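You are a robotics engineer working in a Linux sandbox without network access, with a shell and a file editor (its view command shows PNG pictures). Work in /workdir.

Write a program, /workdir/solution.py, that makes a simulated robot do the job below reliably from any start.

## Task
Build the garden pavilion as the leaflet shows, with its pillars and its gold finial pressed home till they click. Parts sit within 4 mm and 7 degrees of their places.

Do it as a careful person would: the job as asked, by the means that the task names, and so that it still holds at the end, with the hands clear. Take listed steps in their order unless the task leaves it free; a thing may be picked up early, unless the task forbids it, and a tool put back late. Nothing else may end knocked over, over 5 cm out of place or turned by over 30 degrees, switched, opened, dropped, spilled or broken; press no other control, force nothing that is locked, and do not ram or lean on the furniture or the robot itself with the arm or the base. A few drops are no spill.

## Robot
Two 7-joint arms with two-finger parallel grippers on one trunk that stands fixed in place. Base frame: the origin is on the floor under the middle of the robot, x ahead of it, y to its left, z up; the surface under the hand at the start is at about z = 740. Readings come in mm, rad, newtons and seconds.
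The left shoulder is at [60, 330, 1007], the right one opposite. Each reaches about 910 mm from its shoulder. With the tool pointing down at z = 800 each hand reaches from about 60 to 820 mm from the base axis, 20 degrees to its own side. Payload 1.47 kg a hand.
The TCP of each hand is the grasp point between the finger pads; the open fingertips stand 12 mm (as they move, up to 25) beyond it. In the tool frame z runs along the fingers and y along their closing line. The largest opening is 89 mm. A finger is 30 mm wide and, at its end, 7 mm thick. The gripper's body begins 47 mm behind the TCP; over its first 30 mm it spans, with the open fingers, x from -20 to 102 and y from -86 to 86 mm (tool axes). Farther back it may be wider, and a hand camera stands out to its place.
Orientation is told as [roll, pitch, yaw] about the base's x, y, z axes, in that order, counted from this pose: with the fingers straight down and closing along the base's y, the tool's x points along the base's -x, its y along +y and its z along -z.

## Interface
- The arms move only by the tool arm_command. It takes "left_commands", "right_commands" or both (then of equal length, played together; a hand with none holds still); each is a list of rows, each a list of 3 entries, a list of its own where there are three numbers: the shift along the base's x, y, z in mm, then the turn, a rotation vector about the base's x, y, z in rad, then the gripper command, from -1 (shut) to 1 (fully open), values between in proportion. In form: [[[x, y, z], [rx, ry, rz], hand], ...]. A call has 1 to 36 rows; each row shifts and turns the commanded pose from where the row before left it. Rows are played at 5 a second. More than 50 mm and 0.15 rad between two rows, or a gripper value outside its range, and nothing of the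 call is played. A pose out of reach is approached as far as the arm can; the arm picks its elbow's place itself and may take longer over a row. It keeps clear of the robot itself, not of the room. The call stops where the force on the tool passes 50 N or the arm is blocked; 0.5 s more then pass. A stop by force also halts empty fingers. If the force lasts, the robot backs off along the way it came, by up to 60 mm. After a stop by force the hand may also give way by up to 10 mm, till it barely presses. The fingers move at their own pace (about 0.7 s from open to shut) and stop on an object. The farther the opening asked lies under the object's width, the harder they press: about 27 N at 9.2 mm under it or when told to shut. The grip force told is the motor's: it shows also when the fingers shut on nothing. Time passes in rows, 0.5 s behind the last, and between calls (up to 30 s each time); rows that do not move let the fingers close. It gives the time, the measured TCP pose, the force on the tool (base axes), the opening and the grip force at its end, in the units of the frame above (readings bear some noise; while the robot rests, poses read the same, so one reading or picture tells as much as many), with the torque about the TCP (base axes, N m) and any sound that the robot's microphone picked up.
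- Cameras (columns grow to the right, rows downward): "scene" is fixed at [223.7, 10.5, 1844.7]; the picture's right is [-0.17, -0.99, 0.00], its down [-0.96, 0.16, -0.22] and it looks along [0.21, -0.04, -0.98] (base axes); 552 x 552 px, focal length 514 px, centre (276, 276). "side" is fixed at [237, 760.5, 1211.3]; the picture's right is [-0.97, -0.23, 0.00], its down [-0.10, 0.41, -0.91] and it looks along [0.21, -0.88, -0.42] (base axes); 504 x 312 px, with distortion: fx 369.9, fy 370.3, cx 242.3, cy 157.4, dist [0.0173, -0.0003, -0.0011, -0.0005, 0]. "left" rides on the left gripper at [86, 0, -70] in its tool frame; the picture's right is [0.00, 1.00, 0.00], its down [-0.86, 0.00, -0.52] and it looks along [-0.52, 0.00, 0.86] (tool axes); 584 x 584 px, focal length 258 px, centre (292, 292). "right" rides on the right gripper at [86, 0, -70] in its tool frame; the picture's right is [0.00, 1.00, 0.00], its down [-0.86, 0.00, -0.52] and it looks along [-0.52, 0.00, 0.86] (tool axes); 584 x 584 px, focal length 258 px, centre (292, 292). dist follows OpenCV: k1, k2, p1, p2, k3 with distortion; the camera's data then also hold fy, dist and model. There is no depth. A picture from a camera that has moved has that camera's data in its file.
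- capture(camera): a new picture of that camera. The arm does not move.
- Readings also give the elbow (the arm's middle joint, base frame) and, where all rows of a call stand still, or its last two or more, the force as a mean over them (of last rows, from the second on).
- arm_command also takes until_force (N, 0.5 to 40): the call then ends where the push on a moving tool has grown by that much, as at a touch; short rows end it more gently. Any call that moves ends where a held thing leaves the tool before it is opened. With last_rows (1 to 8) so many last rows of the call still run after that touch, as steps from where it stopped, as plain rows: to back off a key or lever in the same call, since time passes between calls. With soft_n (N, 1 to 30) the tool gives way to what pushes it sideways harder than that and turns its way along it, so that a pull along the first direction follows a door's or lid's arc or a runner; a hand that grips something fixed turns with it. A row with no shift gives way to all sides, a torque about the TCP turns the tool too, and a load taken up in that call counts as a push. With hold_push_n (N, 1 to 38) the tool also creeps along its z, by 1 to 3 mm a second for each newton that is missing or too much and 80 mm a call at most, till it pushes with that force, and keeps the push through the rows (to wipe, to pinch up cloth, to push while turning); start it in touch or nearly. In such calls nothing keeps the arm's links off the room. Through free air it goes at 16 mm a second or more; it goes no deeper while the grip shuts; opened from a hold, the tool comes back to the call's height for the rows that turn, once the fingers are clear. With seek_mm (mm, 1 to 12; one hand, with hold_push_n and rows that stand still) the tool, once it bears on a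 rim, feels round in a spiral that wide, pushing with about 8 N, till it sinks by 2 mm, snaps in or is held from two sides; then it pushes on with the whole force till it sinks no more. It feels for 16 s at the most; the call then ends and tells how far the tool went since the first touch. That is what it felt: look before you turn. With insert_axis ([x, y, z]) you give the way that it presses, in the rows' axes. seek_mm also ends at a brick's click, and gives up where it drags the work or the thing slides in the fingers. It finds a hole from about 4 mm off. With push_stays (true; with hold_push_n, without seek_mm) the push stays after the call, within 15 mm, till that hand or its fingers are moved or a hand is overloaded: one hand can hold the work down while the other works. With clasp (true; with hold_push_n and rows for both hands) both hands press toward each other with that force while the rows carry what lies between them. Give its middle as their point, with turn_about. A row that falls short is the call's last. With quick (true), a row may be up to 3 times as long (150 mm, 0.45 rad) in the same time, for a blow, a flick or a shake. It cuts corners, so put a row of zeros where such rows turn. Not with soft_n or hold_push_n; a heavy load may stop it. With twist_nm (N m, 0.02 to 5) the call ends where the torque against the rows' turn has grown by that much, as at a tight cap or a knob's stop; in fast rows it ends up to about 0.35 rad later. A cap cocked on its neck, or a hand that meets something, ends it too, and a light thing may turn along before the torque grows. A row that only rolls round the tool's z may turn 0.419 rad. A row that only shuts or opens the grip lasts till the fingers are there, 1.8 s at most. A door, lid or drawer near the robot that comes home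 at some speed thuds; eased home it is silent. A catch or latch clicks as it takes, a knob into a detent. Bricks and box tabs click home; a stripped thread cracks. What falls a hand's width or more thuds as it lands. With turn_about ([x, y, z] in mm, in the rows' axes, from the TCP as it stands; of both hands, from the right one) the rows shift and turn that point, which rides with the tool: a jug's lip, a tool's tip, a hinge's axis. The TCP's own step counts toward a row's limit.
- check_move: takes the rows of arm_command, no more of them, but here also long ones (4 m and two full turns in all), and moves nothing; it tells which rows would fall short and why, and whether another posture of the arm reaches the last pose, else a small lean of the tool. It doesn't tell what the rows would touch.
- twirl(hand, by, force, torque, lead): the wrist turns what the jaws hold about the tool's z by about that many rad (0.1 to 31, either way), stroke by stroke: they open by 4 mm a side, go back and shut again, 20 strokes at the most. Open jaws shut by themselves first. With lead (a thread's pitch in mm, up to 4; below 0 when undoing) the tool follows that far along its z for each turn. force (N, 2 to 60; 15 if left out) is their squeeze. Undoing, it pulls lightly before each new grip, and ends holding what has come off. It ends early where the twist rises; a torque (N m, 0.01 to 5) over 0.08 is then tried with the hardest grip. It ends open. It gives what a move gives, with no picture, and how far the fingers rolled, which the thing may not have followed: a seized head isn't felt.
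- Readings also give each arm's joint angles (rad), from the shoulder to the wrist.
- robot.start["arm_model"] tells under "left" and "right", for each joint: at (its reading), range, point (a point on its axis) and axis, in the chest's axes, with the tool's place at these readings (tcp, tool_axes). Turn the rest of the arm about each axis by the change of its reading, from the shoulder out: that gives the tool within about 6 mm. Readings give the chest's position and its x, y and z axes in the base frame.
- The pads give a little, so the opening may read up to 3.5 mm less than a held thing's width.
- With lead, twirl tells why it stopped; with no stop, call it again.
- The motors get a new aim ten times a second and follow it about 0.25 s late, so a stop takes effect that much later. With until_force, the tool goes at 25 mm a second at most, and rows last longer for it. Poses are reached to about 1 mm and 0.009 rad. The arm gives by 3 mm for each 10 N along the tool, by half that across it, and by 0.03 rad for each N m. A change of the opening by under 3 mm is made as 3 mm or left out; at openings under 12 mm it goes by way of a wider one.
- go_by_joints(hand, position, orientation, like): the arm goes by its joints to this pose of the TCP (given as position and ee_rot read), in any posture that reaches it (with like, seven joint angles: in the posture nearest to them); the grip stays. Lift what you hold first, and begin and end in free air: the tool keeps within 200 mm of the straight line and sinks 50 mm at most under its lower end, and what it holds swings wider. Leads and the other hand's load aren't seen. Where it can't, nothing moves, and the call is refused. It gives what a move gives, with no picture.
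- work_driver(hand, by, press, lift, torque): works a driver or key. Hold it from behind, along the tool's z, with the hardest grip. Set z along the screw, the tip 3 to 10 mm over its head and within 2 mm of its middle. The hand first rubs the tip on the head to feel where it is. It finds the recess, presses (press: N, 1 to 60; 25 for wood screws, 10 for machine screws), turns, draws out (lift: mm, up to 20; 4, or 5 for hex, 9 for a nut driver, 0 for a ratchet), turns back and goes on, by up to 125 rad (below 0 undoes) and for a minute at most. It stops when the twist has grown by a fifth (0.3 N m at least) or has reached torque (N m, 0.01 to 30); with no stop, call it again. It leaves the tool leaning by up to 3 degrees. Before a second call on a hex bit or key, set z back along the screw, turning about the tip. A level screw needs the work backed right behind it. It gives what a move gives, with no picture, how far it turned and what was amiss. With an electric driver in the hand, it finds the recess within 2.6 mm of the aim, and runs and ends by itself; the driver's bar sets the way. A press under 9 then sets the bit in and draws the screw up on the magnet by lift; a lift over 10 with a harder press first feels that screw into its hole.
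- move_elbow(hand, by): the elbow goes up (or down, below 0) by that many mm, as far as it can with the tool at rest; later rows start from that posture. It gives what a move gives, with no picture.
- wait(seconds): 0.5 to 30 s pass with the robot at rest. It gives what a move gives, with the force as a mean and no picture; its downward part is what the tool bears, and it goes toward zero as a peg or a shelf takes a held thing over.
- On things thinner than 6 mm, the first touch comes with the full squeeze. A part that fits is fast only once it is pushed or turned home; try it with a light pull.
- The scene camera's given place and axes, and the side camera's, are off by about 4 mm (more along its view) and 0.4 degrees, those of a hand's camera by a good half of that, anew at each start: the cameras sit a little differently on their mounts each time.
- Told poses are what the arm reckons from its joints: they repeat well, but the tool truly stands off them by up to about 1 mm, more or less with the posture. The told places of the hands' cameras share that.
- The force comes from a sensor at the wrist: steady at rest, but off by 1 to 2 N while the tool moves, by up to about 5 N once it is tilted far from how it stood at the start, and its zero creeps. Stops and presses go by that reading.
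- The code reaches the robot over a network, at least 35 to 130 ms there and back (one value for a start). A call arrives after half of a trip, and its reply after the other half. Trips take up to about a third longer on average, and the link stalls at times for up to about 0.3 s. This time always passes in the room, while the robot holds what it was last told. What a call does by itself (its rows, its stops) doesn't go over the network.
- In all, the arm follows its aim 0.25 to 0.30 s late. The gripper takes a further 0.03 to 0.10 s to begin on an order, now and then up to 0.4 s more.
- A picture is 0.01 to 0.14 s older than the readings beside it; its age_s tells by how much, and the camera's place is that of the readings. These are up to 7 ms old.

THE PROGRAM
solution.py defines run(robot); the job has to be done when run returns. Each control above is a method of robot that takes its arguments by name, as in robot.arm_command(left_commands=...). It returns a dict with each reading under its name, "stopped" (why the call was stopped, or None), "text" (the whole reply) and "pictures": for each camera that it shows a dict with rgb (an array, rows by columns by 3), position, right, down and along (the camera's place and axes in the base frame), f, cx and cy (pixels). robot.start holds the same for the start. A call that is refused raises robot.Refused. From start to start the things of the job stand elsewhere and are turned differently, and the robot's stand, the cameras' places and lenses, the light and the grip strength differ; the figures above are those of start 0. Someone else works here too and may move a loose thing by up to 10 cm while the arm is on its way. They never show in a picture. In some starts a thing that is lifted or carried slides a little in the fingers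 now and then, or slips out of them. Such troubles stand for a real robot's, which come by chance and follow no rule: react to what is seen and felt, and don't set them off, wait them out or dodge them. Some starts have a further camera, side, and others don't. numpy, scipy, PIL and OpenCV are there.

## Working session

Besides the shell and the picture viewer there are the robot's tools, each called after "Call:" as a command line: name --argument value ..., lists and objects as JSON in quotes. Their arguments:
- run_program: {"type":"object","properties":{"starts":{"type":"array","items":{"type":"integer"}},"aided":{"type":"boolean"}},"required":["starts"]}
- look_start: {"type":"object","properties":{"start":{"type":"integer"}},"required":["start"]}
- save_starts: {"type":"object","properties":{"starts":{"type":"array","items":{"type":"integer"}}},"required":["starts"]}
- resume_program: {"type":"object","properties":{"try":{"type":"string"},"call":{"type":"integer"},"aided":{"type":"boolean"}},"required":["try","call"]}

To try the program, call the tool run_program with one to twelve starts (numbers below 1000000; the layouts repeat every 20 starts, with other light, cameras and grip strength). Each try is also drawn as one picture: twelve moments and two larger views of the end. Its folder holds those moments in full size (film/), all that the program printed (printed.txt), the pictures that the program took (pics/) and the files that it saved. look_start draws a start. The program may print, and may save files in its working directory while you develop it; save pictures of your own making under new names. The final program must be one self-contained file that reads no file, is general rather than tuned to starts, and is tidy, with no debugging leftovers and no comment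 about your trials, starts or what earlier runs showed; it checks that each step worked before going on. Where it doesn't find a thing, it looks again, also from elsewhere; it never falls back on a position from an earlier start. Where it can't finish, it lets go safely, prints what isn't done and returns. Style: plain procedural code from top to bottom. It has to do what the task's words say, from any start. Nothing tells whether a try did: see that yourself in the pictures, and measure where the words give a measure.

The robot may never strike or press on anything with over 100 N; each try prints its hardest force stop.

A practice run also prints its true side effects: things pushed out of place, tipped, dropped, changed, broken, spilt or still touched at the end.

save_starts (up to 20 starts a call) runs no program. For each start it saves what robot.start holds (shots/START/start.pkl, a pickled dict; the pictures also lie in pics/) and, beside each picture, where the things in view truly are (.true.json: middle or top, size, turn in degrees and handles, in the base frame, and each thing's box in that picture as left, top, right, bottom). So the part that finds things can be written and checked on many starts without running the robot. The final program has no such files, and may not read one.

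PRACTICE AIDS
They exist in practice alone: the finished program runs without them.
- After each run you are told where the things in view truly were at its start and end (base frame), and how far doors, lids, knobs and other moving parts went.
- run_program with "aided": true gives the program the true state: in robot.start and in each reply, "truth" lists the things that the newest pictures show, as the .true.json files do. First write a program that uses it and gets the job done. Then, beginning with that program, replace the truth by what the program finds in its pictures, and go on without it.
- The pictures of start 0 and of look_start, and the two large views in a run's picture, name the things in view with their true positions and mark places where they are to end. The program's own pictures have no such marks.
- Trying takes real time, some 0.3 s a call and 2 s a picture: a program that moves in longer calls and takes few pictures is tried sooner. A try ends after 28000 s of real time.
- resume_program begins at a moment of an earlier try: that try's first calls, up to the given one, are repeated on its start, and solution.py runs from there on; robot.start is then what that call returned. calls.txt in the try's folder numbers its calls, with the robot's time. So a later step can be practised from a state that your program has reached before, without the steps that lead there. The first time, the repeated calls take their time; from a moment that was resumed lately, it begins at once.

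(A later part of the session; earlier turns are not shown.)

```bash
cd /workdir; sed -i 's/| grep -E "=====/| grep -v "NOTE inspect 0.[6-9]" | grep -E "=====/' sm; for s in 21 23 26 27; do echo "--- $s"; ./sm 16.$s | cut -c1-420; done
```

```text
--- 21

[62] table left 0.077  | [68] TROUBLE the table is no longer where it was | [77] search table [400.33 99.29 759.53] | [86] found table 0.909 [413.31 125.97 746.01] 0 NOTE | 
[86] table left 1.645  | h0.0 | 
[110] pillar left 1.538 [7. 0. 7. 0.] | h1.5 | True 14.8N | 
[152] pillar left 0.082  | h0.9 | True 15.3N | 
[184] pillar left 0.035  | h0.9 | True 15.6N | 
[214] pillar left 0.047  | h1.4 | True 14.1N | 
[248] railing left 1.331  | [263] NOTE dropping 0.6 [524. 65. 833.] | [265] TROUBLE the railing slipped out of the fingers | [274] search railing [524.93 65.55 850.58] | [282] found railing 0.808 [524.05 26.37 751.41] 89 NOTE | [282] found railing 0.635 [525.08 57.09 770.49] 111 NOTE | 
[290] set up railing left 33.508 [0. 0. 0.] 83 [406.22 27.91 745.79] [52. 0. -38. 0.] | [309] NOTE set down -4.827 | [311] search railing [406.26 27.83 758.11] | [320] found railing 0.942 [405.76 28.14 740.24] 0 NOTE | 
[320] railing right 4.124  | h17.3 | h4.2 | [0. 0.2]h4.2 | [0. 0.6]h3.9 | [0. 0.8]h4.0 | [0. -0.8]h4.2 | [0. -0.8]h9.6 | [0. -0.8]f4 h9.5 | h4.2 | 
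[432] railing left 1.906  | h18.2 | h0.1 | 
[473] railing left 1.153  | [487] NOTE dropping 0.73 [540. 63. 844.] | [489] TROUBLE the railing slipped out of the fingers | [498] search railing [539.59 62.97 860.73] | [506] found railing 0.887 [536.71 26.06 751.31] 103 NOTE | [506] found railing 0.92 [561.98 -135.12 725.7] 91 NOTE | [506] found railing 0.606 [537.75 30.12 752.38] 98 NOTE | [506] found railing 0.618 [535.1 62.16 743.66] 100 NOTE | [519] TROUBLE th
[567] set up railing right 29.446 [90. 0. 0.] 83 [430.34 -36.57 748.54] [-5. -1. 7. -0.] | [577] TROUBLE the fingers did not get hold of the railing | 
[594] set up railing right 30.298 [90. 0. 0.] 83 [390.87 -64.8 748.54] [2. -1. 15. -0.] | [597] TROUBLE the railing is no longer where it was | [605] search railing [539.92 42.26 746.85] | [613] gone capital 0.299 | [613] found railing 0.853 [496.89 27.63 751.87] 105 NOTE | [613] found capital 0.954 [421.21 153.94 745.93] 0 NOTE | [613] found capital 0.958 [420.69 205.77 745.6] 0 NOTE | [613] found capital 0.968 [420
[621] set up railing left 30.571 [90. 0. 0.] 83 [383.7 -88.06 748.54] [-15. -1. 0. -0.] | [637] TROUBLE the fingers met something on their way to the railing | 
[654] set up railing left 32.699 [90. 0. 0.] 83 [390.45 -125.08 748.54] [-16. -1. -0. -0.] | [662] TROUBLE the fingers met something on their way to the railing | [667] real 1039.767 cpu 211.169 | 
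--- 23

[61] table left 0.083  | [63] REFUSED it found no way there; nothing moved | [74] NOTE dropping 0.58 [386. 43. 789.] | [76] TROUBLE the table slipped out of the fingers | [85] search table [385.66 43.1 803.] | [93] found table 0.898 [380.48 92.25 767.97] 179 NOTE | 
[101] set up table left 29.844 [0. 90. 0.] 34 [298.49 141.77 762.54] [60. -0. -30. 0.] | [104] TROUBLE the left hand did not arrive | 
[122] set up table right 31.109 [0. 90. 0.] 34 [329.67 -84.25 762.54] [60. -0. -30. 0.] | [129] REFUSED it found no way there; nothing moved | [134] REFUSED it found no way there; nothing moved | [135] TROUBLE the right hand did not arrive | 
[153] set up table left 31.634 [0. 90. 0.] 34 [303.11 -105.77 762.54] [60. -0. -30. 0.] | [160] REFUSED it found no way there; nothing moved | [169] TROUBLE the fingers met something on their way to the table | 
[187] set up table left 32.632 [0. 90. 0.] 34 [302.8 139.73 762.54] [61. 0. -30. 0.] | [197] TROUBLE the fingers met something on their way to the table | 
[215] set up table right 33.384 [0. 90. 0.] 34 [308.93 18.5 762.54] [61. -0. -30. 0.] | [223] REFUSED it found no way there; nothing moved | [230] TROUBLE the fingers met something on their way to the table | 
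[248] set up table left 31.15 [0. 90. 0.] 34 [317.53 -124.06 762.54] [61. 0. -30. 0.] | [255] REFUSED it found no way there; nothing moved | [259] TROUBLE the table is no longer where it was | [263] real 409.15 cpu 83.197 | 
--- 26

[62] table left 0.082  | [75] NOTE dropping 0.69 [475. 29. 795.] | [77] TROUBLE the table slipped out of the fingers | [86] search table [475.05 29.22 809.24] | [94] found table 0.748 [461.86 96.47 773.31] 155 NOTE | 
[102] set up table left 28.294 [0. 67.5 0.] 34 [379.4 -115.86 754.51] [-27. -0. 60. 0.] | [111] TROUBLE the fingers met something on their way to the table | 
[128] set up table left 28.405 [0. 67.5 0.] 34 [394.94 147.74 754.51] [-28. 0. 60. 0.] | [135] TROUBLE the fingers met something on their way to the table | 
[152] set up table left 31.114 [0. 67.5 0.] 34 [399.47 60.19 754.51] [58. -0. -30. 0.] | [156] TROUBLE the table is no longer where it was | [165] search table [462.09 102.91 760.6] | [173] gone blue beam 0.146 | [173] gone blue beam 0.139 | [173] gone green beam 0.202 | [173] gone green beam 0.19 | [173] gone pillar 0.189 | [173] gone railing 0.245 | [173] gone capital 0.235 | [173] gone capital 0.213 | [173] found 
[181] table right 17.203 [27. -1. 7. 0.] | h-5.3 | [207] TROUBLE nothing bears the table | [213] NOTE set down -0.337 | 
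[223] table right 18.309 [17. 8. 0. 0.] | h-7.2 | [255] TROUBLE nothing bears the table | [261] NOTE set down 0.761 | 
[271] table left 19.7 [-3. -4. 15. 0.] | h-6.0 | [294] TROUBLE nothing bears the table | [300] NOTE set down 1.132 | 
[310] table left 16.273 [-4. -3. 15. 0.] | h-6.2 | [329] TROUBLE nothing bears the table | [335] NOTE set down -0.434 | 
[345] table left 18.405 [25. -1. 7. -0.] | h-5.5 | [369] TROUBLE nothing bears the table | [376] NOTE set down -0.602 | [390] real 812.966 cpu 240.199 | 
--- 27

[61] table left 0.082  | [73] NOTE dropping 0.58 [440. 5. 794.] | [75] TROUBLE the table slipped out of the fingers | [84] search table [440.14 5.49 807.8] | [92] found table 0.937 [439.64 6.59 763.08] 0 NOTE | 
[92] table left 0.65  | h0.2 | 
[125] pillar left 0.041  | h1.4 | True 15.1N | 
[157] pillar left 0.029  | h1.2 | True 14.6N | 
[191] pillar left 0.075  | h0.9 | True 14.5N | 
[223] pillar left 0.018  | h0.8 | True 14.4N | 
[263] railing left 1.253  | [277] NOTE dropping 0.45 [472. 151. 812.] | [279] TROUBLE the railing slipped out of the fingers | [288] search railing [472.35 151.33 828.7] | [297] found railing 0.684 [706.86 -6.04 760.17] 35 NOTE | [297] found railing 0.843 [468.91 152.52 745.04] 0 NOTE | 
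[297] railing left 1.682  | h16.8 | h1.0 | 
[324] railing left 1.263  | h18.1 | h2.5 | 
[353] railing left 1.2  | [366] NOTE dropping 0.39 [493. 104. 804.] | [368] TROUBLE the railing slipped out of the fingers | [377] search railing [493.11 103.88 821.17] | [385] found railing 0.945 [492.96 104.05 744.83] 0 NOTE | 
[385] railing left 1.661  | [399] load [0.9 0.99 0.99 0.99 0.99] [0.36 -0.21 1.75 -0.24 0.12 -0.04] SLID | h16.7 | h5.0 | [0. 0.4]h4.5 | [0. 0.6]h4.9 | [0. 0.6]h5.1 | [0. 0.6]h5.7 | [0. -0.8]h0.0 | 
[457] capital left 0.344  | h31.1 | [0.4 0.]h31.1 | [0.6 0.]h32.4 | [0.4 -0.2]h32.3 | [0. -0.6]h32.4 | [-1.2 -0.2]h-0.4 | 
[518] capital left 0.17  | h0.5 | 
[552] capital left 0.145  | h-0.4 | 
[581] capital left 0.141  | h0.0 | 
[609] blue beam left 0.647  | [623] NOTE dropping 0.72 [480. -22. 906.] | [625] TROUBLE the blue beam slipped out of the fingers | [633] search blue beam [480.17 -22.38 911.95] | [641] found blue beam 0.902 [482.84 -69.91 799.48] 90 NOTE | 
[649] set up blue beam right 31.773 [45. 0. 0.] 11 [389.64 149.25 750.05] [-5. 0. -0. 45.] | [673] NOTE set down 0.44 | [675] search blue beam [393.22 148.03 754.27] | [684] found blue beam 0.966 [387.06 150.08 745.68] 2 NOTE | [684] found blue beam 0.623 [394.23 150.33 758.73] 62 NOTE | [684] found blue beam 0.614 [504.04 134.22 756.43] 56 NOTE | 
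[684] blue beam right 0.114  | h0.4 | 
[710] blue beam right 0.767  | h0.2 | 
[738] green beam right 0.284  | h0.7 | 
[763] green beam right 0.423  | h0.9 | 
[791] large roof right 0.129  | [805] NOTE dropping 0.49 [545. -242. 834.] | [807] TROUBLE the large roof slipped out of the fingers | [816] search large roof [545.78 -242.48 865.94] | [825] gone finial 0.346 | [825] found large roof 0.937 [556.03 -247.41 755.89] 14 NOTE | 
[825] large roof right 1.695 [1. 0. 15. 0.] | h16.4 | h15.6 | h16.0 | h0.6 | 
[867] window storey right 0.366  | [884] load [0.36 0.9 0.9 0.9 0.9] [0.28 0.41 5.2 -0.16 -0.21 -0.32] SLID | h-0.4 | 
[901] small roof right 0.158  | [915] NOTE dropping 0.37 [447. -198. 907.] | [917] TROUBLE the small roof slipped out of the fingers | [926] search small roof [446.49 -196.58 936.47] | [934] found small roof 0.907 [535.62 -235.47 745.87] 0 NOTE | [934] found small roof 0.607 [765.09 -152.53 764.99] 12 NOTE | [934] found small roof 0.648 [760.97 -157.57 760.88] 13 NOTE | [934] found small roof 0.615 [767.33 -67.89 795
[934] small roof right 0.162  | h0.9 | [969] search finial [533.25 -254.96 761.08] | [978] found finial 0.916 [483. -268.79 757.82] 106 NOTE | 
[986] set up finial right 8.145 [0. 90. 0.] 19 [600.03 -292.43 754.35] [16. -0. -0. 0.] | [1003] NOTE set down 1.106 | [1005] search finial [584.82 -295.04 755.48] | [1014] found finial 0.822 [599.66 -291.88 754.04] 87 NOTE | 
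[1022] set up finial right 5.733 [0. 90. 0.] 19 [532.13 -314.23 754.35] [-3. 3. -0. 0.] | [1038] NOTE set down 1.261 | [1040] search finial [519.71 -304.84 755.62] | [1048] found finial 0.794 [533.48 -313.73 753.83] 83 NOTE | 
[1056] set up finial right 7.142 [0. 90. 0.] 19 [637.61 -316.62 754.35] [1. -3. 7. 0.] | [1071] NOTE set down 1.117 | [1073] search finial [622.5 -312.74 755.46] | [1081] found finial 0.86 [637.7 -316.98 753.98] 88 NOTE | 
[1089] set up finial right 8.493 [0. 90. 0.] 19 [467.11 -252.59 754.35] [-2. -8. -0. 0.] | [1106] NOTE set down 1.096 | [1108] search finial [452.23 -254.52 755.42] | [1117] found finial 0.837 [468.04 -255.48 753.38] 84 NOTE | 
[1125] set up finial right 7.881 [0. 90. 0.] 19 [633.08 -291.27 754.35] [1. -2. 7. 0.] | [1142] NOTE set down 1.102 | [1144] search finial [621.77 -302.02 755.44] | [1153] found finial 0.889 [633.5 -290.82 754.44] 89 NOTE | 
[1161] set up finial right 8.998 [0. 90. 0.] 19 [585.4 -298.16 754.35] [-1. -9. -0. 0.] | [1176] NOTE set down 1.472 | [1178] search finial [572.38 -306.42 755.8] | [1187] found finial 0.9 [585.53 -298.97 754.05] 85 NOTE | 
[1195] set up finial right 8.938 [0. 90. 0.] 19 [534.73 -302.72 754.35] [-5. 2. -0. 0.] | [1210] NOTE set down 1.266 | [1212] search finial [521.26 -297.59 755.55] | [1220] found finial 0.828 [535.79 -303.43 754.2] 88 NOTE | 
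[1228] set up finial right 8.61 [0. 90. 0.] 19 [474.44 -316. 754.35] [-2. -7. -0. 0.] | [1243] NOTE set down 0.807 | [1245] search finial [458.9 -315.29 755.14] | [1254] found finial 0.848 [474.35 -316.47 754.77] 88 NOTE | 
[1262] set up finial right 9.795 [0. 90. 0.] 19 [581.56 -306.11 754.35] [-2. -7. -0. 0.] | [1278] NOTE set down 1.795 | [1280] search finial [567.81 -314.25 756.15] | [1288] found finial 0.913 [580.93 -307.15 754.28] 88 NOTE | 
[1296] set up finial right 6.215 [0. 90. 0.] 19 [531.7 -310.17 754.35] [-2. -0. -0. 0.] | [1311] NOTE set down 1.213 | [1313] search finial [518.69 -301.05 755.54] | [1321] found finial 0.787 [532.48 -309.26 754.23] 85 NOTE | 
[1329] set up finial right 9.704 [0. 90. 0.] 19 [457.97 -317.64 754.35] [-5. -2. -0. 0.] | [1344] NOTE set down 0.661 | [1346] search finial [442.91 -317.86 754.99] | [1355] found finial 0.854 [458.69 -322.66 754.32] 87 NOTE | 
[1363] set up finial right 7.919 [0. 90. 0.] 19 [517.23 -299.4 754.35] [-3. 5. -0. 0.] | [1379] NOTE set down 1.029 | [1383] real 2082.281 cpu 376.409 | 
```

```bash
cd /workdir && wc -l src/* && cat src/00_head* src/10_geometry* src/20_kit*
```

```text
   27 src/00_head.py
  179 src/10_geometry.py
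  116 src/20_kit.py
  323 src/30_vision.py
  188 src/40_motion.py
  194 src/50_survey.py
  128 src/60_plan.py
  260 src/70_handle.py
  104 src/80_main.py
 1519 total
"""Builds the garden pavilion in the order of its leaflet.

The hand cameras are calibrated on the terrace. Parts are found by their colour and measured by
fitting their edges. Each part is looked at again before it is gripped and once it is in the
fingers, lowered into its place by feel, and checked there. Lengths are in mm, angles in rad.
"""
from itertools import product
from types import SimpleNamespace as Record

import cv2
import numpy as np
from numpy.linalg import inv, norm
from scipy import ndimage
from scipy.optimize import least_squares
from scipy.spatial.transform import Rotation

PI = np.pi
DEG = PI / 180
UP = np.array([0.0, 0.0, 1.0])

job = Record()  # the robot, its hands, the parts found so far and the height of the bench


class Trouble(Exception):
    """A step did not work."""


# ---------------------------------------------------------------- geometry


def frame(p=(0, 0, 0), turn=(0, 0, 0)):
    """A 4 x 4 pose from a position and a rotation vector."""
    T = np.eye(4)
    T[:3, :3] = cv2.Rodrigues(np.array(turn, float))[0]
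    T[:3, 3] = p
    return T


def yawed(angle, p=(0, 0, 0)):
    return frame(p, (0, 0, angle))


def apply(T, points):
    return np.asarray(points, float) @ T[:3, :3].T + T[:3, 3]


def placed(T, p):
    U = T.copy()
    U[:3, 3] = p
    return U


def shifted(T, by):
    return placed(T, T[:3, 3] + by)


def raised(T, by):
    return shifted(T, (0, 0, by))


def turn_between(A, B):
    """The rotation vector, in base axes, that takes pose A's axes to pose B's."""
    return Rotation.from_matrix(B[:3, :3] @ A[:3, :3].T).as_rotvec()


def heading(v):
    return np.arctan2(v[1], v[0])


def bearing(angle):
    return np.array([np.cos(angle), np.sin(angle), 0.0])


def lean(T):
    """The angle between a pose's z axis and the vertical."""
    return np.arccos(np.clip(T[2, 2], -1, 1))


def levelled(T, about=(0, 0, 0)):
    """The pose set upright about one of its points."""
    return yawed(heading(T[:3, 0]), apply(T, about)) @ frame(np.negative(about))


def ramp(x, zero, one):
    return np.clip((x - zero) / (one - zero), 0, 1)


def wrap(angle, period=2 * PI):
    return (angle + period / 2) % period - period / 2


def box(x, y, z):
    """A box from its (low, high) ranges; a single number stands for a range about zero."""
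    ends = np.array([(-r, r) if np.isscalar(r) else r for r in (x, y, z)], float)
    return dict(form="box", mid=ends.mean(1), half=np.abs(ends[:, 1] - ends[:, 0]) / 2)


def rod(radius, z, x=0, y=0, foot=None):
    """An upright cylinder; with another radius at its foot, a cone."""
    return dict(box((x - radius, x + radius), (y - radius, y + radius), z), form="rod", foot=foot or radius)


def ring(radius, z, x=0, y=0):
    """A level circle on a surface, such as the mouth of a hole."""
    return dict(rod(radius, (z, z), x, y), form="ring")


def walls(inner, outer, z):
    """The four boxes of a square tube."""
    spans = [(inner, outer), (-outer, -inner)]
    return [box(outer, span, z) for span in spans] + [box(span, outer, z) for span in spans]


def cord(radius, points):
    """A thin round rib through the points."""
    return dict(form="cord", radius=radius, points=np.asarray(points, float))


def outline(shape, eye):
    """Points and tangents along the edges of a shape as seen from the eye."""
    if shape["form"] == "cord":
        along = np.gradient(shape["points"], axis=0)
        across = np.cross(along, eye - shape["points"])
        across *= shape["radius"] / norm(across, axis=1)[:, None]
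        return np.vstack([shape["points"] + across, shape["points"] - across]), np.vstack([along, along])
    mid, half = shape["mid"], shape["half"]
    points, tangents, lines = [], [], []
    if shape["form"] == "box":
        for axis, a, b in product(range(3), (-1, 1), (-1, 1)):
            lines.append([mid + np.roll([end, a, b], axis) * half for end in (-1, 1)])
    else:
        ends = [(mid + half[2] * UP, half[0]), (mid - half[2] * UP, shape["foot"])]
        a = np.linspace(0, 2 * PI, int(20 + 2.5 * half[0]), endpoint=False)
        for centre, radius in ends[:2 if half[2] else 1]:
            points.append(centre + radius * np.c_[np.cos(a), np.sin(a), 0 * a])
            tangents.append(np.c_[-np.sin(a), np.cos(a), 0 * a])
        if half[2]:
            to_eye = eye - ends[0][0]
            grazing = (half[0] + (half[0] - shape["foot"]) * to_eye[2] / (2 * half[2])) / (norm(to_eye[:2]) + 1e-9)
            for side in (-1, 1) if abs(grazing) < 0.9 else ():
                out = bearing(heading(to_eye) + side * np.arccos(grazing))
                lines.append([centre + radius * out for centre, radius in ends])
    for start, end in lines:
        n = int(min(norm(end - start) * max(0.35, 110 / norm(eye - (start + end) / 2)), 24))
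        points.append(start + np.outer((np.arange(n) + 0.5) / max(n, 1), end - start))
        tangents.append(np.tile(end - start, (n, 1)))
    return np.vstack(points), np.vstack(tangents)


def solid(shapes):
    """The boxes and cylinders that fill the shapes; a cone becomes a pile of discs."""
    solids = []
    for shape in shapes:
        if shape["form"] == "rod" and abs(shape["foot"] - shape["half"][0]) > 0.01:
            z = shape["mid"][2] + np.linspace(-1, 1, 5) * shape["half"][2]
            r = np.linspace(shape["foot"], shape["half"][0], 5)
            solids += [rod(min(r[i:i + 2]), z[i:i + 2]) for i in range(4)]
        elif shape["form"] in ("box", "rod"):
            solids.append(shape)
    return solids


def hidden_by(shapes, points, eye, grow):
    """Which points lie in or behind the shapes, each grown by so many mm."""
    hidden = np.zeros(len(points), bool)
    points = points.T.copy()
    rays = eye[:, None] - points
    rays[np.abs(rays) < 1e-9] = 1e-9
    for shape in shapes:
        rel, half = points - shape["mid"][:, None], shape["half"][:, None] + grow
        a, b = (-half - rel) / rays, (half - rel) / rays
        enter, leave = np.minimum(a, b), np.maximum(a, b)
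        if shape["form"] == "rod":
            flat = (rays[:2] ** 2).sum(0)
            nearest = -(rel[:2] * rays[:2]).sum(0) / flat
            chord = nearest ** 2 - ((rel[:2] ** 2).sum(0) - half[0] ** 2) / flat
            chord = np.sign(chord) * np.sqrt(np.abs(chord))
            enter[:2], leave[:2] = nearest - chord, nearest + chord
        hidden |= np.maximum(enter.max(0), 0) < np.minimum(leave.min(0), 1)
    return hidden


def gap_to(shapes, points):
    """How far each point lies outside the shapes; below zero inside."""
    best, points = np.full(len(points), np.inf), points.T.copy()
    for shape in shapes:
        rel = np.abs(points - shape["mid"][:, None])
        out = rel - shape["half"][:, None]
        if shape["form"] == "rod":
            out = np.array([norm(rel[:2], axis=0) - shape["half"][0], out[2]])
        best = np.minimum(best, norm(np.maximum(out, 0), axis=0) + np.minimum(out.max(0), 0))
    return best


def skin(shapes, step):
    """Points spread over the surfaces of the shapes."""
    points = []
    for shape in shapes:
        grid = np.stack(np.meshgrid(*[np.linspace(-1, 1, int(2 * h / step) + 2) for h in shape["half"]]), -1)
        grid = grid[np.abs(grid).max(-1) == 1]
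        if shape["form"] == "rod":
            grid[:, :2] *= (np.abs(grid[:, :2]).max(1) / (norm(grid[:, :2], axis=1) + 1e-9))[:, None]
        points.append(shape["mid"] + grid * shape["half"])
    return np.vstack(points)


# ---------------------------------------------------------------- the kit and the gripper

TRAY = 6  # height of a tray's floor
DECK = 24  # height of the terrace's floor
BAY = 50  # pillars and grooves stand this far from the terrace's middle; its steps face its -x
SIDES = (1, -1)
CORNERS = list(product(SIDES, SIDES))


def grip(width, height, depth, span=0, turn=(0, 0, 0)):
    """A way to hold a part. The fingers close on this width at this height, along its y unless they are turned.

    Their tips reach so deep beyond that point, and the point may move by the span along the part's x.
    """
    return Record(width=width, height=height, depth=depth, span=span, turn=turn)


def kind(colour, edges, folds, grips=(), gates=(), bulk=(), paint=None, rests=(), flips=False):
    """Describes a kind of part, upright in its own frame.

    edges are the shapes that show in a picture, bulk is what else it fills, and paint lists the
    shapes that bear its colour. It looks the same folds times in a turn (0: round), and also upside
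    down if it flips. It is built in with the first of the grips; the others serve to set it up again.
    gates are the heights above its place at which it has to thread in, each with the play along and
    across the fingers. rests are the turns that lay it down in other ways.
    """
    solids = solid(edges) + list(bulk)
    points = skin(solids, 5)
    painted = solid(paint or edges)
    inside = skin([dict(s, half=np.maximum(s["half"] - 1.5, 0.1)) for s in painted], 3)
    around = skin([dict(s, half=s["half"] + 5) for s in solids], 4)
    around = around[(gap_to(solids, around) > 4) & (gap_to(painted, around) < 10)]
    pick = np.random.default_rng(0).permutation
    return Record(colour=colour, edges=edges, solids=solids, points=points, inside=pick(inside)[:100],
                  around=pick(around)[:1000], middle=(points.min(0) + points.max(0)) / 2,
                  radius=norm(np.ptp(points, axis=0)) / 2, folds=folds, flips=flips, grips=grips, gates=gates,
                  rests=[(0, 0, 0), *rests])


def ridges(inner, outer, heights):
    """The four gold ribs that run down a roof's diagonals."""
    u = np.linspace(0, 1, 14)
    r = inner + (outer - inner) * u
    z = np.polyval(np.polyfit(np.linspace(0, 1, 4), heights, 3), u)
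    return [cord(1.1, np.c_[a * r, b * r, z]) for a, b in CORNERS]


def beam(colour, gate):
    return kind(colour, [box(67.7, 6.92, (-0.2, 11))] + [ring(3.4, z, s * BAY) for s in SIDES for z in (0, 11)],
                folds=2, flips=True, grips=[grip(14, 7, 4.7, 8), grip(11, 5.4, -1.8, 35, (PI / 2, 0, 0))],
                gates=[(gate, 0.8, 0.8)], rests=[(PI / 4, 0, 0), (PI / 2, 0, 0)])


LARGE_SLOPES = [box(82, 82, (19, 23)), box(62, 62, (23, 28)), box(48, 48, (28, 34)), box(37, 37, (34, 41)),
                box(27, 27, (41, 49.5))]
SMALL_SLOPES = [box(56, 56, (9, 14)), box(40, 40, (14, 19)), box(29, 29, (19, 24)), box(20, 20, (24, 30)),
                box(12, 12, (30, 38))]
KIT = {
    "terrace": kind("grey", [box(73.9, 73.9, (7.4, DECK)), box(81.85, 81.85, (0, 7.4)), rod(2.5, (DECK, 31))]
                    + [ring(4.8, DECK, a * BAY, b * BAY) for a, b in CORNERS]
                    + [box(29.8, (a * BAY + b * 3, a * BAY + b * 5.75), (DECK, 29.8)) for a, b in CORNERS]
                    + [box((BAY + s * 3, BAY + s * 5.75), 29.8, (DECK, 29.8)) for s in SIDES],
                    folds=1, bulk=[box((-106, -74), 30, (0, 8)), box((-96, -74), 30, (8, 16)),
                                   box((-86, -74), 30, (16, 22))],
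                    paint=walls(70, 82, (0, 3)) + [box((-106, -82), 30, (0, 3))]),
    "table": kind("grey", [rod(16.8, (18.9, 27.8)), rod(7, (0, 18.9), foot=8.85)], folds=0,
                  grips=[grip(34, 22, 14)], gates=[(7, 0.7, 0.7)], rests=[(0, 67.5 * DEG, 0), (0, PI / 2, 0), (0, PI, 0)]),
    "pillar": kind("red", [rod(7.42, (0, 85.2)), rod(2.7, (85.2, 115.5)), rod(1.8, (115.5, 118.4), foot=2.7),
                           rod(4.1, (-11.8, 0))], folds=0, grips=[grip(15, 74, 14), grip(15, 45, 5), grip(15, 15, 5)],
                   gates=[(12, 0.6, 0.6)], paint=[rod(7.4, (0, 85))], rests=[(0, PI / 2, 0)]),
    "railing": kind("red", [box(41.4, 2.45, (0.3, 33.9))], folds=2, flips=True,
                    grips=[grip(5, 28, 11, 8), grip(83, 26, 8, turn=(0, 0, PI / 2)), grip(34, 17, 1.2, 25, (PI / 2, 0, 0))],
                    gates=[(85, 0.9, 9), (6, 9, 0.4)], rests=[(PI / 2, 0, 0)],
                    paint=[box(41.4, 2.3, (29.5, 34)), box(41.4, 2.3, (0, 4.5))]
                    + [box((s * 37, s * 41.4), 2.3, (0, 34)) for s in SIDES]),
    "capital": kind("gold", [rod(11, (3, 12)), rod(8.5, (0, 3)), ring(3.05, 12), ring(3.05, 0)], folds=0,
                    grips=[grip(21, 9, 6.5)], gates=[(33, 0.7, 0.7)], rests=[(0, PI / 2, 0), (0, PI, 0)]),
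    "blue beam": beam("blue", 21),
    "green beam": beam("green", 10),
    "large roof": kind("teal", [box(19.75, 19.75, (50.4, 64.7))] + ridges(29, 79, (47.9, 36.9, 30.1, 33.5)), folds=4,
                       grips=[grip(40, 59, 7)], gates=[(19, 0.7, 0.7)], paint=walls(72, 81, (23, 27)),
                       bulk=LARGE_SLOPES + [box(42.3, 42.3, (0, 19))]),
    "window storey": kind("red", walls(20.7, 25, (0, 30)), folds=4, flips=True,
                          grips=[grip(50, 18, 13)], gates=[(15, 0.7, 0.7)], rests=[(0, PI / 2, 0)]),
    "small roof": kind("teal", [rod(9, (41, 53)), rod(2.3, (53, 60))] + ridges(13, 53, (37.8, 27, 20, 20)), folds=4,
                       grips=[grip(18, 49, 6.5)], gates=[(9, 0.7, 0.7)], paint=walls(47, 55, (13, 17)),
                       bulk=SMALL_SLOPES + [box(20, 20, (0, 9))]),
    "finial": kind("gold", [rod(9.45, (0, 11.8), foot=9), rod(4.4, (11.8, 17.5), foot=9.45),
                            rod(0.8, (21.8, 31), foot=6.4)], folds=0, grips=[grip(19, 9, 6.5)], gates=[(7, 0.6, 0.6)],
                   bulk=[rod(4.4, (17.5, 21.8))], rests=[(0, PI / 2, 0)]),
}
SHOULDERS = {"pillar": (8.5, 85), "finial": (14.5, 14)}  # parts that click: the opening and height to press them at

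WIDEST = 88.9
DOWN = frame(turn=(0, PI, 0))  # the tool's axes at zero roll, pitch and yaw
MOUNT = frame((85.8, 0, -70.2), (0, -0.5439, 0)) @ yawed(PI / 2)  # the camera's nominal pose on the tool
PALM = [box(23, 54, (-80, -47)), box(32, 54, (-120, -80)), box(38, 50, (-150, -120)), rod(48, (-290, -150)),
        box((-60, -30), 18, (-122, -83)), box((30, 55), 7, (-128, -98)), box((55, 75), 7, (-112, -85))]
CAMERA_BODY = box((69, 104), 15, (-103, -66))


def fingertip(opening):
    """How far beyond the TCP the fingers end; they swing on an arc."""
    return np.sqrt(54.7 ** 2 - (35 - (WIDEST - opening) / 2) ** 2) - 30


def fingers(opening):
    tip, half = fingertip(opening), opening / 2
    return [shape for s in SIDES for shape in (
        box(16, (s * half, s * (half + 7)), (tip - 42, tip - 2.5)),
        box(13.5, (s * half, s * (half + 7)), (tip - 3, tip)),
        box(9, (s * half, s * (half + 12)), (tip - 42, tip - 7.5)),
        box(14, (s * (half + 2), s * (half + 22)), (tip - 60, tip - 42)),
        box(13, (s * (half / 2 + 6), s * (half + 48)), (-85, tip - 58)))]
```

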